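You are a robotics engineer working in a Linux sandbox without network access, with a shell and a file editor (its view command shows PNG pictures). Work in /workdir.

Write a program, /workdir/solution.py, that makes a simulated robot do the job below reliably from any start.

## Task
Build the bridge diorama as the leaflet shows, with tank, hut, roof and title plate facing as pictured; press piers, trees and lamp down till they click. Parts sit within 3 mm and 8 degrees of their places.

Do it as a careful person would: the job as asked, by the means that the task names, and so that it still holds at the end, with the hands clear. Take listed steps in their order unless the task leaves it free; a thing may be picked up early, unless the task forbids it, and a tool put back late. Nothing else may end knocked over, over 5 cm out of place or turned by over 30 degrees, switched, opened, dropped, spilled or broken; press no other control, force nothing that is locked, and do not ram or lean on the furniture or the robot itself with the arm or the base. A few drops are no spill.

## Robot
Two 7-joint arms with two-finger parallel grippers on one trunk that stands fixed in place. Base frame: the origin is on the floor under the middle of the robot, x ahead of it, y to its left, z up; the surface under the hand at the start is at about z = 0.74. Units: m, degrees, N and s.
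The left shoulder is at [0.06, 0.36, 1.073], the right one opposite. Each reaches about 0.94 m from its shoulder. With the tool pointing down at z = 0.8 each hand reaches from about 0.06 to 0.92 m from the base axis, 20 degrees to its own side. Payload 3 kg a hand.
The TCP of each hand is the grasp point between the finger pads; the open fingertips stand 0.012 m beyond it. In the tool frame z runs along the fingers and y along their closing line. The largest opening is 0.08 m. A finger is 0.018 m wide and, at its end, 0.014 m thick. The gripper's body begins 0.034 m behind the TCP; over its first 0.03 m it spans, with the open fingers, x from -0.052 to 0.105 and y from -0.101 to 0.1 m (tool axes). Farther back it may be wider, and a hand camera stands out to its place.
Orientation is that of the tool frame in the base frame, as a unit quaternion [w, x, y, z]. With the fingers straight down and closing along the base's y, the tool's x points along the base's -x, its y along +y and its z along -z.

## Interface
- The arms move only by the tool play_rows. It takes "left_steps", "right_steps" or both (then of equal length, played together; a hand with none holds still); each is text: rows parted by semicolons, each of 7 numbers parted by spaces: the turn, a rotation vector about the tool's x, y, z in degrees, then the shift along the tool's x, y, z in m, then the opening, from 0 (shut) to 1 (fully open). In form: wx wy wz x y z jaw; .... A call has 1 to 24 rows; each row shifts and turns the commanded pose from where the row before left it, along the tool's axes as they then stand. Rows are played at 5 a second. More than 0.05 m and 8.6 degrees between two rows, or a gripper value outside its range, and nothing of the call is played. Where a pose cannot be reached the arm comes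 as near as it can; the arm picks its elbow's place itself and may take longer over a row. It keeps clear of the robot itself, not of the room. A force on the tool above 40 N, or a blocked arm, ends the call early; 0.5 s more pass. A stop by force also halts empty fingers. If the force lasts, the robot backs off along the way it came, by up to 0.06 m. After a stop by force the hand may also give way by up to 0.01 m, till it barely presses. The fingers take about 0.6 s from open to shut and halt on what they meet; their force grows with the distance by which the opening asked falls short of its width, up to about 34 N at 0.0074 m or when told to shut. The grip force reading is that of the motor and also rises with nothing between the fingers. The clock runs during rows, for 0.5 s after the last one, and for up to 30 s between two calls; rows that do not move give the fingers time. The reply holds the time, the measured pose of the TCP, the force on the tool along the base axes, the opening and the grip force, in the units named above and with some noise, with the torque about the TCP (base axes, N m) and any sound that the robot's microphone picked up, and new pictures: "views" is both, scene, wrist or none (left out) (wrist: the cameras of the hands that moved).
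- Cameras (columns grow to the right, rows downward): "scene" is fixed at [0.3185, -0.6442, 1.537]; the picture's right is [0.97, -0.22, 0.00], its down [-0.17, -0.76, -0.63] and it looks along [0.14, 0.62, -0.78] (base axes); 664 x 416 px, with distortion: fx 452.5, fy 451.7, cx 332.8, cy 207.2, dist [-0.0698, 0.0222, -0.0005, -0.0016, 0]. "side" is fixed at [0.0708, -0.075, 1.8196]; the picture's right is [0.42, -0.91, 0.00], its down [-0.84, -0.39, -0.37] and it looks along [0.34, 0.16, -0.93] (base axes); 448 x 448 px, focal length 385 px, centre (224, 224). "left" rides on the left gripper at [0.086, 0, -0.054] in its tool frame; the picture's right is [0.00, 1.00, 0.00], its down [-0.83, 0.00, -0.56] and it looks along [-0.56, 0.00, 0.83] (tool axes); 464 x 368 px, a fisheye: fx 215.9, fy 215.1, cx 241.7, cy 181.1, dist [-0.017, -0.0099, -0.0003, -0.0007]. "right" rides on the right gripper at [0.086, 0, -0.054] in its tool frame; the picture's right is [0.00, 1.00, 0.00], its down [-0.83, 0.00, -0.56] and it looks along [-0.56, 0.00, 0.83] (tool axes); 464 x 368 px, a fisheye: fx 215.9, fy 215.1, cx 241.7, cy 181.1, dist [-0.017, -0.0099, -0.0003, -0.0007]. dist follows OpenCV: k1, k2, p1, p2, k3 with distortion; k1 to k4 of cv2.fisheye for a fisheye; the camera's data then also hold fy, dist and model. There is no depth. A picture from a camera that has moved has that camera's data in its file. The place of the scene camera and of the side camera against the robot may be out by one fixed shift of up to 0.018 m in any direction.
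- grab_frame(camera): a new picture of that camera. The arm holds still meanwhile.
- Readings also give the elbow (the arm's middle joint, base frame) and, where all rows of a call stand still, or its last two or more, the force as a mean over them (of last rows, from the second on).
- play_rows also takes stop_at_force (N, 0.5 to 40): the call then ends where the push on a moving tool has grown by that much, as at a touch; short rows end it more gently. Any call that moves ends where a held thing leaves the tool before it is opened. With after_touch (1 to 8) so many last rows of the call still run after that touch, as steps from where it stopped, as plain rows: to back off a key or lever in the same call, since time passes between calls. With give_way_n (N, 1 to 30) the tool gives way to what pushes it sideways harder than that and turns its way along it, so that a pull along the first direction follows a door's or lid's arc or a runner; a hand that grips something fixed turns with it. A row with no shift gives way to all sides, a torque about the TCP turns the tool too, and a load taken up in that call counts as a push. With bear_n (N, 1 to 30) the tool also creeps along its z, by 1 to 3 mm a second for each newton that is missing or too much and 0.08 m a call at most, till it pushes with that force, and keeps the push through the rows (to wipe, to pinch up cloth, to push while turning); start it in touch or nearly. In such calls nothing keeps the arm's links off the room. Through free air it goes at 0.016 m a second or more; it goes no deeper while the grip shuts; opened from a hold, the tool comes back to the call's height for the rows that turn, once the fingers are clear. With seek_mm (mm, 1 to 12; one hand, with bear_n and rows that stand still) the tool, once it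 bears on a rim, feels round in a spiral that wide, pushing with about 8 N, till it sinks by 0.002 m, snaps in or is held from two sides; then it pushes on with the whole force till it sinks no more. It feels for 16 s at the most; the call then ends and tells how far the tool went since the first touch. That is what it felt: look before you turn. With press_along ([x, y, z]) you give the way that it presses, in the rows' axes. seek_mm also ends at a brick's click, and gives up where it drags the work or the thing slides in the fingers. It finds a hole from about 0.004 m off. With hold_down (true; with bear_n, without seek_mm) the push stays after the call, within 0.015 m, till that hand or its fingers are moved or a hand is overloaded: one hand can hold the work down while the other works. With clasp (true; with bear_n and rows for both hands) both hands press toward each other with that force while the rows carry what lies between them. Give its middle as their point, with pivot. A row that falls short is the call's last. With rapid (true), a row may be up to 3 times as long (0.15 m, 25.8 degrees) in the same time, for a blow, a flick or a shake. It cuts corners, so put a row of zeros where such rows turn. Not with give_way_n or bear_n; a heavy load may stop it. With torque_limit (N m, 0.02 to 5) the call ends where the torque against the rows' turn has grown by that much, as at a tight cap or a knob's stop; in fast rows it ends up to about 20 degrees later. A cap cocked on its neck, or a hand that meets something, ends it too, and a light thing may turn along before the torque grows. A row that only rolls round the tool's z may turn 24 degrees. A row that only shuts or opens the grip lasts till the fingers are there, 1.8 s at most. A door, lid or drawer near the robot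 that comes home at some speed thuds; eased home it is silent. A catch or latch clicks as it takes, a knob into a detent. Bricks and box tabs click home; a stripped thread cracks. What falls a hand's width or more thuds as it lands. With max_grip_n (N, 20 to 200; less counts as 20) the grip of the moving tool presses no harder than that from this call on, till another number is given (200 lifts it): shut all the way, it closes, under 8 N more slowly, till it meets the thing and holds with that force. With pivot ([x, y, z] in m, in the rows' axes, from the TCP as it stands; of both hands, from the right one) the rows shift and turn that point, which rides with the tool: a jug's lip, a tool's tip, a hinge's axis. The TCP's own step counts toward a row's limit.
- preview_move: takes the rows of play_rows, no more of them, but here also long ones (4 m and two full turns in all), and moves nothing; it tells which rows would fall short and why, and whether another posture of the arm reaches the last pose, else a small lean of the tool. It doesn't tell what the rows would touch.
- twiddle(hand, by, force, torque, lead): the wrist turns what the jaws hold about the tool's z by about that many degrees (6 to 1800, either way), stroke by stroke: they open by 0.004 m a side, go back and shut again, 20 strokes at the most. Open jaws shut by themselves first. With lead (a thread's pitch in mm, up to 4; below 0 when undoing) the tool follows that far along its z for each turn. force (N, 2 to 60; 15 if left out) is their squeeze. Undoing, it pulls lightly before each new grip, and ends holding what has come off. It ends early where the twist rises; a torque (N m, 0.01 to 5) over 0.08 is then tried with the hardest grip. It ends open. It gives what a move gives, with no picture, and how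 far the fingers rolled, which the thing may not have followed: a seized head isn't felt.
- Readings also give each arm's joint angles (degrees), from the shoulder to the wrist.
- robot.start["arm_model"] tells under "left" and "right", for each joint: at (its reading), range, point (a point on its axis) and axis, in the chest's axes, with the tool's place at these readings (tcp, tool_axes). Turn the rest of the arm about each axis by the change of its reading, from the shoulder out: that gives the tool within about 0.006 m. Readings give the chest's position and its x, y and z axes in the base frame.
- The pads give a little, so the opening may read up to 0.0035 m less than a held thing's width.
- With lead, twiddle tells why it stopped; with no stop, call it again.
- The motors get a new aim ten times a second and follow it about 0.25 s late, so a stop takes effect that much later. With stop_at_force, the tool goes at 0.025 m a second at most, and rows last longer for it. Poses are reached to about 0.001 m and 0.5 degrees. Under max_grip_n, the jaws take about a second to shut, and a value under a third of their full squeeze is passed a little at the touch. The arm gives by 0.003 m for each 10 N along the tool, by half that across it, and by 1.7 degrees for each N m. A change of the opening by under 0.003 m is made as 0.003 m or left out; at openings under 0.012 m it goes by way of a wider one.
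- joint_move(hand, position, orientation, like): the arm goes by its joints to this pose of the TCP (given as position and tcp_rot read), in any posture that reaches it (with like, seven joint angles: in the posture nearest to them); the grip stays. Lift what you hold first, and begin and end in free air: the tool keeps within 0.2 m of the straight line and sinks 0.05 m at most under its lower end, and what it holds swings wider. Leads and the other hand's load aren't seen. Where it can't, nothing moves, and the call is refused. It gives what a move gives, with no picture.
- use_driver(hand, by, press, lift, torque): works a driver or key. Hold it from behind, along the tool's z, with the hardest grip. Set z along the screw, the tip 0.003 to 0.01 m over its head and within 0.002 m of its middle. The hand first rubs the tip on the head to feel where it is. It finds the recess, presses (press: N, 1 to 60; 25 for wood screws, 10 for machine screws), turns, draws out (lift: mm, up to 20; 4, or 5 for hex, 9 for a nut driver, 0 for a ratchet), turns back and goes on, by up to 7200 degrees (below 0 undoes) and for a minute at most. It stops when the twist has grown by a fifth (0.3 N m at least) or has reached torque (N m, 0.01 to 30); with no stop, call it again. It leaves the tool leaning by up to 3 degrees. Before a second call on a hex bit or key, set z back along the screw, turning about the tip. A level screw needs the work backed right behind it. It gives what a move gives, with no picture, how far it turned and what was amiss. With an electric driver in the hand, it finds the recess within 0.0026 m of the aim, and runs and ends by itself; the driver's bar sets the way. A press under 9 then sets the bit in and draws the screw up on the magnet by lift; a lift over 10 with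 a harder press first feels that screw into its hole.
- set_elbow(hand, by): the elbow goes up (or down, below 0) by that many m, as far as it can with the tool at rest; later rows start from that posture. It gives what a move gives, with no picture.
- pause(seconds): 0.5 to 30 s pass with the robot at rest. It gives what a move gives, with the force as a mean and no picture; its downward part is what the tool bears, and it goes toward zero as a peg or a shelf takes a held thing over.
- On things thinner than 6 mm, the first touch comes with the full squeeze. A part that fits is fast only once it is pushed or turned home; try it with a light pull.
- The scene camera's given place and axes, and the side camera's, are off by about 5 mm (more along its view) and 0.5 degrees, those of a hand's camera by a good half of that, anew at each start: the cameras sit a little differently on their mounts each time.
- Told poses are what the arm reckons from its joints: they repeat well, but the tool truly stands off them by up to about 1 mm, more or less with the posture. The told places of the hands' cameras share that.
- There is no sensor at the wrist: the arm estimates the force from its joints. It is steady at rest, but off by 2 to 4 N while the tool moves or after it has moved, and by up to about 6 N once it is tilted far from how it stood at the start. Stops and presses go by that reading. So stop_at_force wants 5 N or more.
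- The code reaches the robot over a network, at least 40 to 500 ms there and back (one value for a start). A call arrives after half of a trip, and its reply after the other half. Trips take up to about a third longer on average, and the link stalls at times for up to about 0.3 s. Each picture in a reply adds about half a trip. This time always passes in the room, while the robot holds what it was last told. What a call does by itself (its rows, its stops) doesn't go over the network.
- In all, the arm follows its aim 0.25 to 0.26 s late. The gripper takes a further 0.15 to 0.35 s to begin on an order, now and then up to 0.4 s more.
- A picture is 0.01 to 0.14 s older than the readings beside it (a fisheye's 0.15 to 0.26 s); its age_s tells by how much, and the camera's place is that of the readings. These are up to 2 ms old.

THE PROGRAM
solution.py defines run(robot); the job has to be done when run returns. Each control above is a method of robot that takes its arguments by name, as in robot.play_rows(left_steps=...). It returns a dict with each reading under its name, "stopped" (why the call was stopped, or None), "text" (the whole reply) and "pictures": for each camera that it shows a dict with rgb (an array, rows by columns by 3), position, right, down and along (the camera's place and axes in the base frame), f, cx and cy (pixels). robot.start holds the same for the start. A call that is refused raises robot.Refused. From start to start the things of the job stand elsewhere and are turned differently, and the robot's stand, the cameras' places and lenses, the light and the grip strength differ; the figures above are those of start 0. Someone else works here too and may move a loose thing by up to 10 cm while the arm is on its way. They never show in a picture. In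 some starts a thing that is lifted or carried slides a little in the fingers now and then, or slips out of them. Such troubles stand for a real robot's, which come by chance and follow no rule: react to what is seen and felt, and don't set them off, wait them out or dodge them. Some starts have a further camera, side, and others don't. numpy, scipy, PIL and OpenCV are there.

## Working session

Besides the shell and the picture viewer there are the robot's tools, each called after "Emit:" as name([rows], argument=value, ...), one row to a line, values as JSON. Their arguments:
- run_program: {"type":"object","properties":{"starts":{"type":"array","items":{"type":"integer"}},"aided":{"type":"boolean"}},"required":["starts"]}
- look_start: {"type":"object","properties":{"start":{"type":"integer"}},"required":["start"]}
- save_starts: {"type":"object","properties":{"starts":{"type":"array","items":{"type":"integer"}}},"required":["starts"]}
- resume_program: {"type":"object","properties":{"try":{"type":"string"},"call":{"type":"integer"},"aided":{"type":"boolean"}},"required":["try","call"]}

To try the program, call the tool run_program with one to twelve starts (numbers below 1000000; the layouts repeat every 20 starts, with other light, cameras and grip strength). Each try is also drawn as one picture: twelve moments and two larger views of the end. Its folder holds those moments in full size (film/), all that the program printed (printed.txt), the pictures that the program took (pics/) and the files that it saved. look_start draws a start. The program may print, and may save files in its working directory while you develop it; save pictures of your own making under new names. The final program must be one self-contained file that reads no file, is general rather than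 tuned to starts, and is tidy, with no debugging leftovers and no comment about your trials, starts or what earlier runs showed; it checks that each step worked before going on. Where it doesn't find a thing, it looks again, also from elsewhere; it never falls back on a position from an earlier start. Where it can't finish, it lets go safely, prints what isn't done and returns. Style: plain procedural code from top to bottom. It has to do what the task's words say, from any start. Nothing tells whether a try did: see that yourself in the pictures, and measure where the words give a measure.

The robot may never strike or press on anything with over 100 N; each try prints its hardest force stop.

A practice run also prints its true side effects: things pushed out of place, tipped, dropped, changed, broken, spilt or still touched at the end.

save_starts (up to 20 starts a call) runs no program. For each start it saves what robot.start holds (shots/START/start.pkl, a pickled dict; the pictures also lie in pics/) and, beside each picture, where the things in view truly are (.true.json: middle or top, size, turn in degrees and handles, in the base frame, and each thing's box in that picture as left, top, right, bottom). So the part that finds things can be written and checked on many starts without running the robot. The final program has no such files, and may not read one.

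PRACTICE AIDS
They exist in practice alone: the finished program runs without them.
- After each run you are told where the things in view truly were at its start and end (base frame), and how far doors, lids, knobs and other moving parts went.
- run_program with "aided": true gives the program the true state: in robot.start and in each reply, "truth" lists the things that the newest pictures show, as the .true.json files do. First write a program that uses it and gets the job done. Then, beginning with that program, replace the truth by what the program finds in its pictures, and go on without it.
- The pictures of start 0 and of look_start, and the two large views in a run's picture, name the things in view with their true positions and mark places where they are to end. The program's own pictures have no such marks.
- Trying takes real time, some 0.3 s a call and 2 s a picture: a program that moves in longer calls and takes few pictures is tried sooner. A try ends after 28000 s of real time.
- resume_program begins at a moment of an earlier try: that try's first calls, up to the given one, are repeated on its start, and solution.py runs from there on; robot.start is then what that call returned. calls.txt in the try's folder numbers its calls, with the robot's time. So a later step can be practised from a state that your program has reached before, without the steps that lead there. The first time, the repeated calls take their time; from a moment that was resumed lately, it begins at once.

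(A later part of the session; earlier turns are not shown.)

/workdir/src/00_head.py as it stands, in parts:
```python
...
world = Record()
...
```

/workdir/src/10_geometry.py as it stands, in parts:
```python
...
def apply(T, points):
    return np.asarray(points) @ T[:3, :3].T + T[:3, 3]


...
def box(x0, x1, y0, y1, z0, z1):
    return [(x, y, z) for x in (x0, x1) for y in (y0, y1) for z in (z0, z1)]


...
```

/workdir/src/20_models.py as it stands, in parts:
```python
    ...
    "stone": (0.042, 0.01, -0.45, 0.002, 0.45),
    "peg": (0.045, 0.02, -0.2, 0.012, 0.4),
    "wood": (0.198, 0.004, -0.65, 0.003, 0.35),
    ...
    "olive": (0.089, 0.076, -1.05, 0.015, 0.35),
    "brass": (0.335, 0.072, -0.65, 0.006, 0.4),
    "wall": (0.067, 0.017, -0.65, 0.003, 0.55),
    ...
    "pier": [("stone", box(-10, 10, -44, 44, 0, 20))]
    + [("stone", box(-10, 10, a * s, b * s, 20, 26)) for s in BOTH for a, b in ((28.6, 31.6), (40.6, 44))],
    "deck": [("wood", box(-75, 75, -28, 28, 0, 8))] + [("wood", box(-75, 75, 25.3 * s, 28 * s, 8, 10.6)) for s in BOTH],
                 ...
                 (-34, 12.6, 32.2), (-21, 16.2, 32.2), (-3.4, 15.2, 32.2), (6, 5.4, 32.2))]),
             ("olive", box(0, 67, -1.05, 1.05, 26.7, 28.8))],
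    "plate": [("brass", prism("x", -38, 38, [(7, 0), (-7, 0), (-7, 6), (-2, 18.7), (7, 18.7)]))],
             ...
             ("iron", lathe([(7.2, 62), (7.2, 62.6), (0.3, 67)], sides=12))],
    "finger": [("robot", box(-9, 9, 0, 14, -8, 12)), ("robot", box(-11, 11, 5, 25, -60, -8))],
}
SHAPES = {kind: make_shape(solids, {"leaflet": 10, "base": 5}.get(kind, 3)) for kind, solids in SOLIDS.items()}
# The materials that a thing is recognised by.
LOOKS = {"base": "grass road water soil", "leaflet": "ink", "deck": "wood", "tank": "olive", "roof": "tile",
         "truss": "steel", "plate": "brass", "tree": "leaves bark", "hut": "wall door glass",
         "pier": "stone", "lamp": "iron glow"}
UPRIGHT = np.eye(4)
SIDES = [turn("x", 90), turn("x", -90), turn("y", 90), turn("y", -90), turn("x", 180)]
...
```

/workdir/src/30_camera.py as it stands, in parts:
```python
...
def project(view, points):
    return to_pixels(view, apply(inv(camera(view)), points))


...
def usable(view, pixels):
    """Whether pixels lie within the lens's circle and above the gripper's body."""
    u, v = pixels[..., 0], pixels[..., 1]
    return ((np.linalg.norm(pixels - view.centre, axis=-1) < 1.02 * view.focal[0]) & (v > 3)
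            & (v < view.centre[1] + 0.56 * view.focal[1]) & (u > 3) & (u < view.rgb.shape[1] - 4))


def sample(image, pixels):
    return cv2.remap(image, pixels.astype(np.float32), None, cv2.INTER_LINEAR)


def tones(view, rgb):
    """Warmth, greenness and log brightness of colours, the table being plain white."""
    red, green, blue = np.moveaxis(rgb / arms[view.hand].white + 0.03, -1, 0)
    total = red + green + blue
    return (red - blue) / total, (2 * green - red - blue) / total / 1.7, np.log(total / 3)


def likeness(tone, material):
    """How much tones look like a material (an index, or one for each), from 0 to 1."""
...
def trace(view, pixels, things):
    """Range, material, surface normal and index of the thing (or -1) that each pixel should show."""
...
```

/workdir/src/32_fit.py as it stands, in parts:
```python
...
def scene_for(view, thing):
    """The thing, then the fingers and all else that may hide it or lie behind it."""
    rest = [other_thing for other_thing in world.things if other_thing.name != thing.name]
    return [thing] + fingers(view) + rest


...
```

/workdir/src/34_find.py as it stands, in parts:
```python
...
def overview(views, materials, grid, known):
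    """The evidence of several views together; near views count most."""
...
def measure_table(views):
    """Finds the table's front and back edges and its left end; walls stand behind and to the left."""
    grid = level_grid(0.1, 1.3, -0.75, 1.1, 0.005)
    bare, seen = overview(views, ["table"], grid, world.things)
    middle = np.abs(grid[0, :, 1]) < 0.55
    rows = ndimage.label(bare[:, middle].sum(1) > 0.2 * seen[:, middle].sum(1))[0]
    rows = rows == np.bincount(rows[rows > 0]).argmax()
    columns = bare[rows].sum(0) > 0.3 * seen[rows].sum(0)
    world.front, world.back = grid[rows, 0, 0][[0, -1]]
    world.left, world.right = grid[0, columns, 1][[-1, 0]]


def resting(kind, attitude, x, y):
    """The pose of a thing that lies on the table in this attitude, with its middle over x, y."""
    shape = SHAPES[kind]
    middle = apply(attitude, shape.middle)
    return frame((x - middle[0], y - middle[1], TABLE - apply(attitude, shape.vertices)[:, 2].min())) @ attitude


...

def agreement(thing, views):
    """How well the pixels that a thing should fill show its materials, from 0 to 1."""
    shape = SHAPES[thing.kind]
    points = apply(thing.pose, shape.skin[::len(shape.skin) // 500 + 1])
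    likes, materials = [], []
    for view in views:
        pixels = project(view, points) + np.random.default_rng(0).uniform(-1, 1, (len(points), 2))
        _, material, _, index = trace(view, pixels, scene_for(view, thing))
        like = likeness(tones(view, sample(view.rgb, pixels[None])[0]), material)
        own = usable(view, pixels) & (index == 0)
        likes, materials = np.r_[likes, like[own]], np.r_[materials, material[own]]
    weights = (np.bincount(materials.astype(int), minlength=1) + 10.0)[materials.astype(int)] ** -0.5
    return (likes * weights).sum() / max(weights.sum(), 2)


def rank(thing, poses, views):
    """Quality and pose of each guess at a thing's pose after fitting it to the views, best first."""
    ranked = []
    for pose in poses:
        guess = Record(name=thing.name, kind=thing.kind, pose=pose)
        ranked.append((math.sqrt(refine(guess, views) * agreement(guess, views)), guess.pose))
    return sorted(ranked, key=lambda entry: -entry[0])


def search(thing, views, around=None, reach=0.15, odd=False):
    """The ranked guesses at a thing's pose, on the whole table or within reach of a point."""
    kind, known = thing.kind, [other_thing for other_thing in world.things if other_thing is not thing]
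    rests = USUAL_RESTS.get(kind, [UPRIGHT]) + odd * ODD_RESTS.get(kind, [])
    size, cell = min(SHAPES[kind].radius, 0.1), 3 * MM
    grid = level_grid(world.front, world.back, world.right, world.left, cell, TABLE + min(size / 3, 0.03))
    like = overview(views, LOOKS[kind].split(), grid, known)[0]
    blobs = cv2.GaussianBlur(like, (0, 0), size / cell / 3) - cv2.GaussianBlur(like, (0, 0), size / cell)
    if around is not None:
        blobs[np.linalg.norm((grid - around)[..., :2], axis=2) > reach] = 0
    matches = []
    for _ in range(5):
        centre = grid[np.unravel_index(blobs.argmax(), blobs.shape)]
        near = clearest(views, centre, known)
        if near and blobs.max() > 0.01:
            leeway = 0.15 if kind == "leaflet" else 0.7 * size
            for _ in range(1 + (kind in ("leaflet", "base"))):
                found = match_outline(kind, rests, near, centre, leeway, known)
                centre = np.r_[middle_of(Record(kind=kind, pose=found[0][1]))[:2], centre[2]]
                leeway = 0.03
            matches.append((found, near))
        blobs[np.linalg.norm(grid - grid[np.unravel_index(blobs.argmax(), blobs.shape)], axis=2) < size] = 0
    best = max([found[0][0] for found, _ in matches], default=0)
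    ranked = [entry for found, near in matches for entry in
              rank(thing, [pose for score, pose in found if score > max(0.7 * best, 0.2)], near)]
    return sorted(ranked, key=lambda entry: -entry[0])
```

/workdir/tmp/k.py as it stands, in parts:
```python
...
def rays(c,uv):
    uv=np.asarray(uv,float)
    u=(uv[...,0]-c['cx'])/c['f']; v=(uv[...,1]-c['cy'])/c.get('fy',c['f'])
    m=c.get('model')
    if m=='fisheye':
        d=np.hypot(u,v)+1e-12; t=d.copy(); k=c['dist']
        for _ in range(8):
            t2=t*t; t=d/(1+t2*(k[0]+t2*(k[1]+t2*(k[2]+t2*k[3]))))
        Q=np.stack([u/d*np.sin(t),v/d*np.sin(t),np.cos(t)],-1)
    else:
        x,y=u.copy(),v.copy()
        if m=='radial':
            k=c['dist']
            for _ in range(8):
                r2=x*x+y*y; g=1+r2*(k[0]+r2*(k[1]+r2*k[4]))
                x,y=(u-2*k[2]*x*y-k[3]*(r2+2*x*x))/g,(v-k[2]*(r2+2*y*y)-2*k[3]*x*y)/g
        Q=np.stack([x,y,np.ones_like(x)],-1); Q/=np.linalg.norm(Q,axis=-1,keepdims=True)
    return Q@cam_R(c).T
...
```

View /workdir/tmp/a.png

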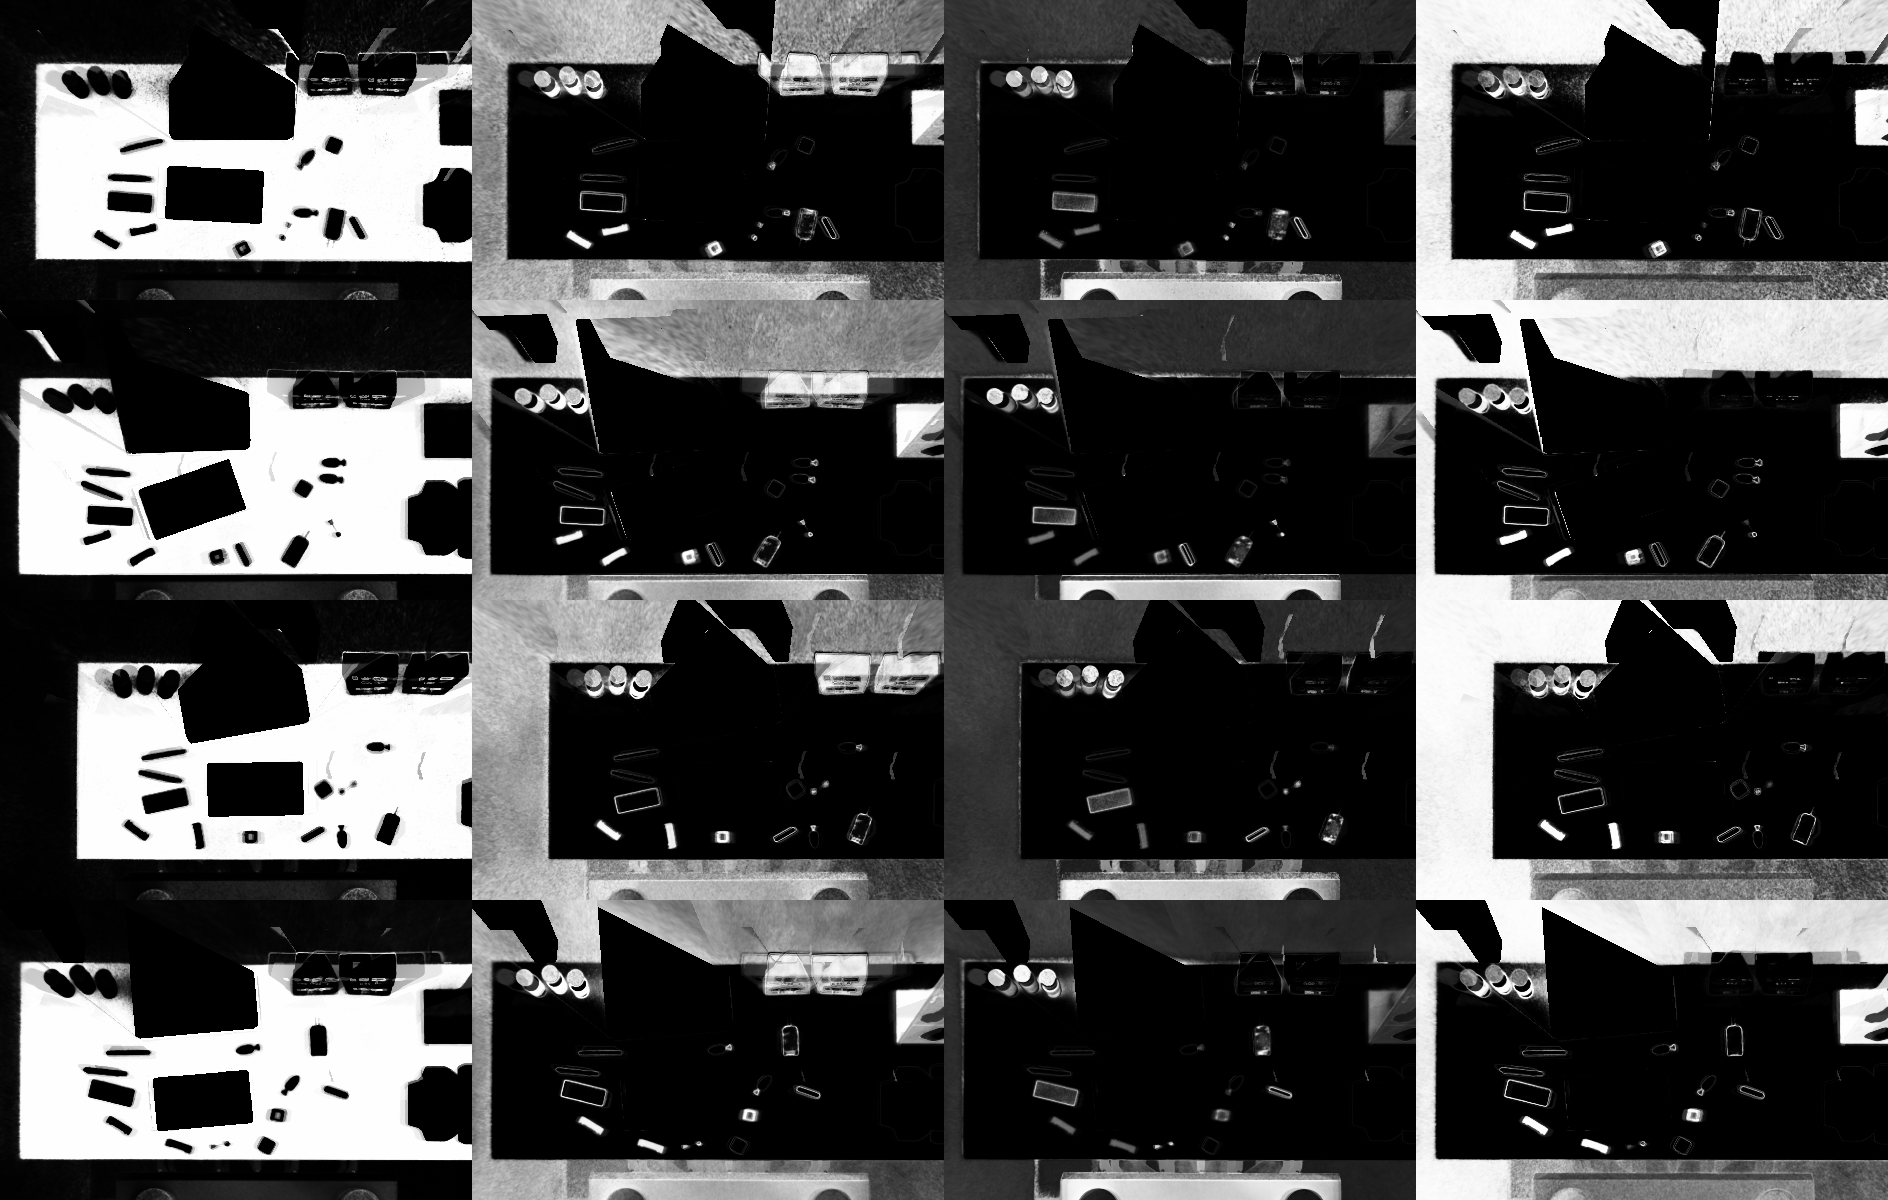

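```bash
cd /workdir && export OMP_NUM_THREADS=1 OPENBLAS_NUM_THREADS=1 && python3 - <<'EOF'
s=open('src/34_find.py').read()
a=s.index('    middle = np.abs(grid[0, :, 1])'); b=s.index('def resting')
s=s[:a]+'''    patches = ndimage.label(ndimage.binary_opening(bare > 0.6, iterations=3))[0]
    top = patches == np.bincount(patches[patches > 0]).argmax()
    world.front, world.back = grid[top.sum(1) > 15, 0, 0][[0, -1]]
    world.right, world.left = grid[0, top.sum(0) > 15, 1][[0, -1]]


'''+s[b:]
s=s.replace('bare, seen = overview(views, ["table"], grid, world.things)','bare = overview(views, ["table"], grid, [])[0]')
a=s.index('def agreement'); b=s.index('def rank')
s=s[:a]+'''def agreement(thing, views):
    """How well the pixels on and round a thing show the materials that they should, from 0 to 1."""
    shape = SHAPES[thing.kind]
    points = apply(thing.pose, shape.skin[::len(shape.skin) // 700 + 1])
    likes, materials = [], []
    for view in views:
        pixels = project(view, points) + np.random.default_rng(0).normal(0, 3, (len(points), 2))
        _, material, _, index = trace(view, pixels, scene_for(view, thing))
        like = likeness(tones(view, sample(view.rgb, pixels[None])[0]), material)
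        own = usable(view, pixels) & (index <= 0)
        likes, materials = np.r_[likes, like[own]], np.r_[materials, material[own]]
    weights = (np.bincount(materials.astype(int), minlength=1) + 10.0)[materials.astype(int)] ** -0.7
    return (likes * weights).sum() / max(weights.sum(), 2)


'''+s[b:]
a=s.index('    blobs = cv2.Gauss'); b=s.index('    if around is not None')
s=s[:a]+'''    bare, seen = overview(views, ["table"], grid, known)
    crowd = cv2.GaussianBlur(seen * (1 - bare), (0, 0), size / cell) * (kind not in FIXTURES)
    blobs = cv2.GaussianBlur(like, (0, 0), size / cell / 3) / (crowd + 0.05)
'''+s[b:]
s=s.replace("for _ in range(5):\n        centre","for _ in range(8):\n        centre").replace("blobs.max() > 0.01","blobs.max() > 0.4").replace('kind in ("leaflet", "base")','kind in FIXTURES')
open('src/34_find.py','w').write(s)
s=open('src/20_models.py').read()
s=s.replace('''UPRIGHT = np.eye(4)''','''FIXTURES = ("base", "leaflet")
UPRIGHT = np.eye(4)''')
s=s.replace('''    "finger": [("robot", box(-9, 9, 0, 14, -8, 12)), ("robot", box(-11, 11, 5, 25, -60, -8))],''','''    "finger": [("robot", box(-10.5, 10.5, -1, 16, -9, 13.5)), ("robot", box(-13, 13, 4, 28, -50, -6))],''')
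s=s.replace('("olive", box(0, 67,','("barrel", box(0, 67,').replace('''    "brass": (''','''    "barrel": (0.07, 0.062, -0.65, 0.008, 0.3),
    "brass": (''').replace('[("stone", box(-10, 10, a * s','[("lug", box(-10, 10, a * s').replace('''    "peg": (''','''    "lug": (0.042, 0.01, -0.7, 0.002, 0.45),
    "peg": (''').replace('"pier": "stone"','"pier": "stone lug"').replace('"tank": "olive"','"tank": "olive barrel"')
open('src/20_models.py','w').write(s)
EOF
python3 tmp/t14.py 0 1 2 3 4 5 6 7 8 9 > tmp/o1.txt 2>&1 & python3 tmp/t14.py 10 11 12 13 14 15 16 17 18 19 > tmp/o2.txt 2>&1; wait; cat tmp/o1.txt tmp/o2.txt
```

```text
0 table 0.230 0.930 (d 0.700) left 0.785 right -0.75 base:0.50 leaflet:0.55 deck:0.68 tank:0.70/0.61 roof:0.69 truss:0.45 truss:0.44 plate:0.52 tree:0.71 tree:0.67 hut:0.55 !!e1 a90 pier:0.71 pier:0.68 lamp:0.60/0.31 26s
1 table 0.380 1.075 (d 0.695) left 0.640 right -0.75 base:0.44 leaflet:0.62 deck:0.66 tank:0.70 roof:0.66 truss:0.46 truss:0.43 plate:0.66 tree:0.68 tree:0.66 hut:0.55 !!e2 a90 pier:0.75 pier:0.72 lamp:0.66/0.26 26s
2 table 0.335 1.035 (d 0.700) left 0.785 right -0.75 base:0.47 leaflet:0.56 deck:0.64 tank:0.69/0.62 roof:0.61 truss:0.46 truss:0.42 plate:0.64 tree:0.66 tree:0.63 hut:0.53 pier:0.71 pier:0.66 lamp:0.56/0.24 26s
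3 table 0.190 0.885 (d 0.695) left 0.685 right -0.75 base:0.56 leaflet:0.19/0.19 !!e825 a178 deck:0.75 tank:0.71/0.61 roof:0.72 truss:0.50 truss:0.47 plate:0.72 tree:0.65 tree:0.61 hut:0.56 !!e0 a179 pier:0.73 pier:0.70 lamp:0.63 27s
4 table 0.340 0.980 (d 0.640) left 0.685 right -0.75 base:0.56 leaflet:0.57 deck:0.66 tank:0.66/0.59 roof:0.59 truss:0.45 truss:0.43 plate:0.61 tree:0.65 tree:0.63 hut:0.52 !!e2 a178 pier:0.68 pier:0.67 lamp:0.58/0.30 29s
5 table 0.390 1.085 (d 0.695) left 0.735 right -0.75 base:0.55 leaflet:0.63 deck:0.54 tank:0.67/0.59 roof:0.65 truss:0.43 truss:0.42 plate:0.53 tree:0.60 tree:0.60 hut:0.59 pier:0.67 pier:0.64 lamp:0.51/0.25 28s
6 table 0.185 0.880 (d 0.695) left 0.785 right -0.75 base:0.56 !!e5 a0 leaflet:0.54 deck:0.73 tank:0.67/0.58 roof:0.66 truss:0.53 truss:0.51 plate:0.51 tree:0.67 tree:0.65 hut:0.47 pier:0.75 pier:0.69 lamp:0.57/0.11 27s
7 table 0.235 0.935 (d 0.700) left 0.740 right -0.75 base:0.53 leaflet:0.56 deck:0.59 tank:0.70/0.62 roof:0.68 truss:0.49 truss:0.44 plate:0.51 tree:0.68 tree:0.65 hut:0.54 pier:0.69 pier:0.69 lamp:0.63/0.28 28s
8 table 0.285 0.935 (d 0.650) left 0.685 right -0.75 base:0.49 leaflet:0.56 deck:0.55 tank:0.65/0.56 roof:0.60 truss:0.46 truss:0.42 plate:0.50 tree:0.66 tree:0.61 hut:0.48 pier:0.70 pier:0.67 lamp:0.56/0.26 29s
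9 table 0.340 0.975 (d 0.635) left 0.690 right -0.75 base:0.46 leaflet:0.59 deck:0.66 tank:0.69 roof:0.67 truss:0.47 truss:0.43 plate:0.63 tree:0.68 tree:0.63 hut:0.53 pier:0.70 pier:0.68 lamp:0.61 29s
10 table 0.185 0.880 (d 0.695) left 0.675 right -0.75 base:0.46 leaflet:0.51 deck:0.59 tank:0.69/0.63 roof:0.64 truss:0.44 truss:0.40 plate:0.54 tree:0.64 tree:0.63 hut:0.52 !!e0 a91 pier:0.70 pier:0.70 lamp:0.55/0.28 25s
11 table 0.185 0.880 (d 0.695) left 0.845 right -0.75 base:0.54 !!e7 a0 leaflet:0.19 !!e418 a177 deck:0.70 tank:0.70/0.60 roof:0.64 truss:0.34 truss:0.33 plate:0.57 tree:0.71 tree:0.69 hut:0.50 !!e1 a91 pier:0.69 pier:0.68 lamp:0.61 24s
12 table 0.285 0.965 (d 0.680) left 0.735 right -0.75 base:0.51 leaflet:0.55/0.26 deck:0.59 tank:0.70/0.61 roof:0.64 truss:0.50 truss:0.47 plate:0.58 tree:0.64 tree:0.61 hut:0.46 pier:0.74 pier:0.68 lamp:0.56/0.14 28s
13 table 0.185 0.880 (d 0.695) left 0.830 right -0.75 base:0.57 !!e7 a0 leaflet:0.32/0.29 !!e948 a96 deck:0.73/0.53 tank:0.67/0.56 roof:0.63 truss:0.49 truss:0.46 plate:0.63 tree:0.68 tree:0.66 hut:0.56 !!e0 a90 pier:0.73 pier:0.72 lamp:0.61 26s
14 table 0.240 0.930 (d 0.690) left 0.635 right -0.75 base:0.51 leaflet:0.27/0.26 !!e511 a3 deck:0.60 tank:0.67/0.62 roof:0.64 truss:0.46 truss:0.45 plate:0.61 tree:0.66 tree:0.64 hut:0.54 !!e1 a89 pier:0.74 pier:0.67 lamp:0.58 29s
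15 table 0.340 0.985 (d 0.645) left 0.675 right -0.75 base:0.53 leaflet:0.59 deck:0.61 tank:0.67/0.61 roof:0.59 truss:0.48 truss:0.46 plate:0.45 tree:0.64 tree:0.61 hut:0.52 !!e1 a89 pier:0.76 pier:0.67 lamp:0.52/0.34 28s
16 table 0.180 0.880 (d 0.700) left 0.740 right -0.75 base:0.47 leaflet:0.54/0.17 deck:0.69/0.50 tank:0.71/0.62 roof:0.65 truss:0.51 truss:0.50 plate:0.65 tree:0.64 tree:0.62 hut:0.52 pier:0.76 pier:0.75 lamp:0.62/0.10 28s
17 table 0.235 0.930 (d 0.695) left 0.840 right -0.75 base:0.57 leaflet:0.57 deck:0.61 tank:0.70/0.61 roof:0.61 truss:0.46 truss:0.43 plate:0.55 tree:0.69 tree:0.62 hut:0.49 !!e1 a179 pier:0.72 pier:0.66 lamp:0.60/0.31 27s
18 table 0.280 0.975 (d 0.695) left 0.735 right -0.75 base:0.47 !!e7 a0 leaflet:0.29/0.27 !!e1044 a174 deck:0.67 tank:0.67 roof:0.69 truss:0.51 truss:0.46 plate:0.60 tree:0.68 tree:0.56 hut:0.55 pier:0.71 pier:0.71 lamp:0.60 29s
19 table 0.385 1.075 (d 0.690) left 0.730 right -0.75 base:0.50 leaflet:0.58 deck:0.67 tank:0.72/0.61 roof:0.65 truss:0.46 truss:0.49 plate:0.61 tree:0.67 tree:0.65 hut:0.56 pier:0.75 pier:0.75 lamp:0.62/0.25 28s
```

```bash
cd /workdir; ls; wc -l src/*.py dev/*.py
```

```text
dev
mont.py
pics
runs
shots
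solution.py
src
start0
tmp
tools_truth.py
   25 src/00_head.py
  114 src/10_geometry.py
  105 src/20_models.py
   99 src/30_camera.py
   96 src/32_fit.py
  168 src/34_find.py
  235 src/40_arm.py
   58 dev/collect.py
   20 dev/ex1.py
   47 dev/ex2.py
   30 dev/ex3.py
   24 dev/ex4.py
   24 dev/ex5.py
   19 dev/fake.py
   30 dev/kin0.py
   56 dev/kin1.py
   53 dev/lib0.py
  102 dev/meas.py
   37 dev/mot0.py
   38 dev/mot1.py
   59 dev/off.py
   59 dev/shapefit.py
 1498 total
```

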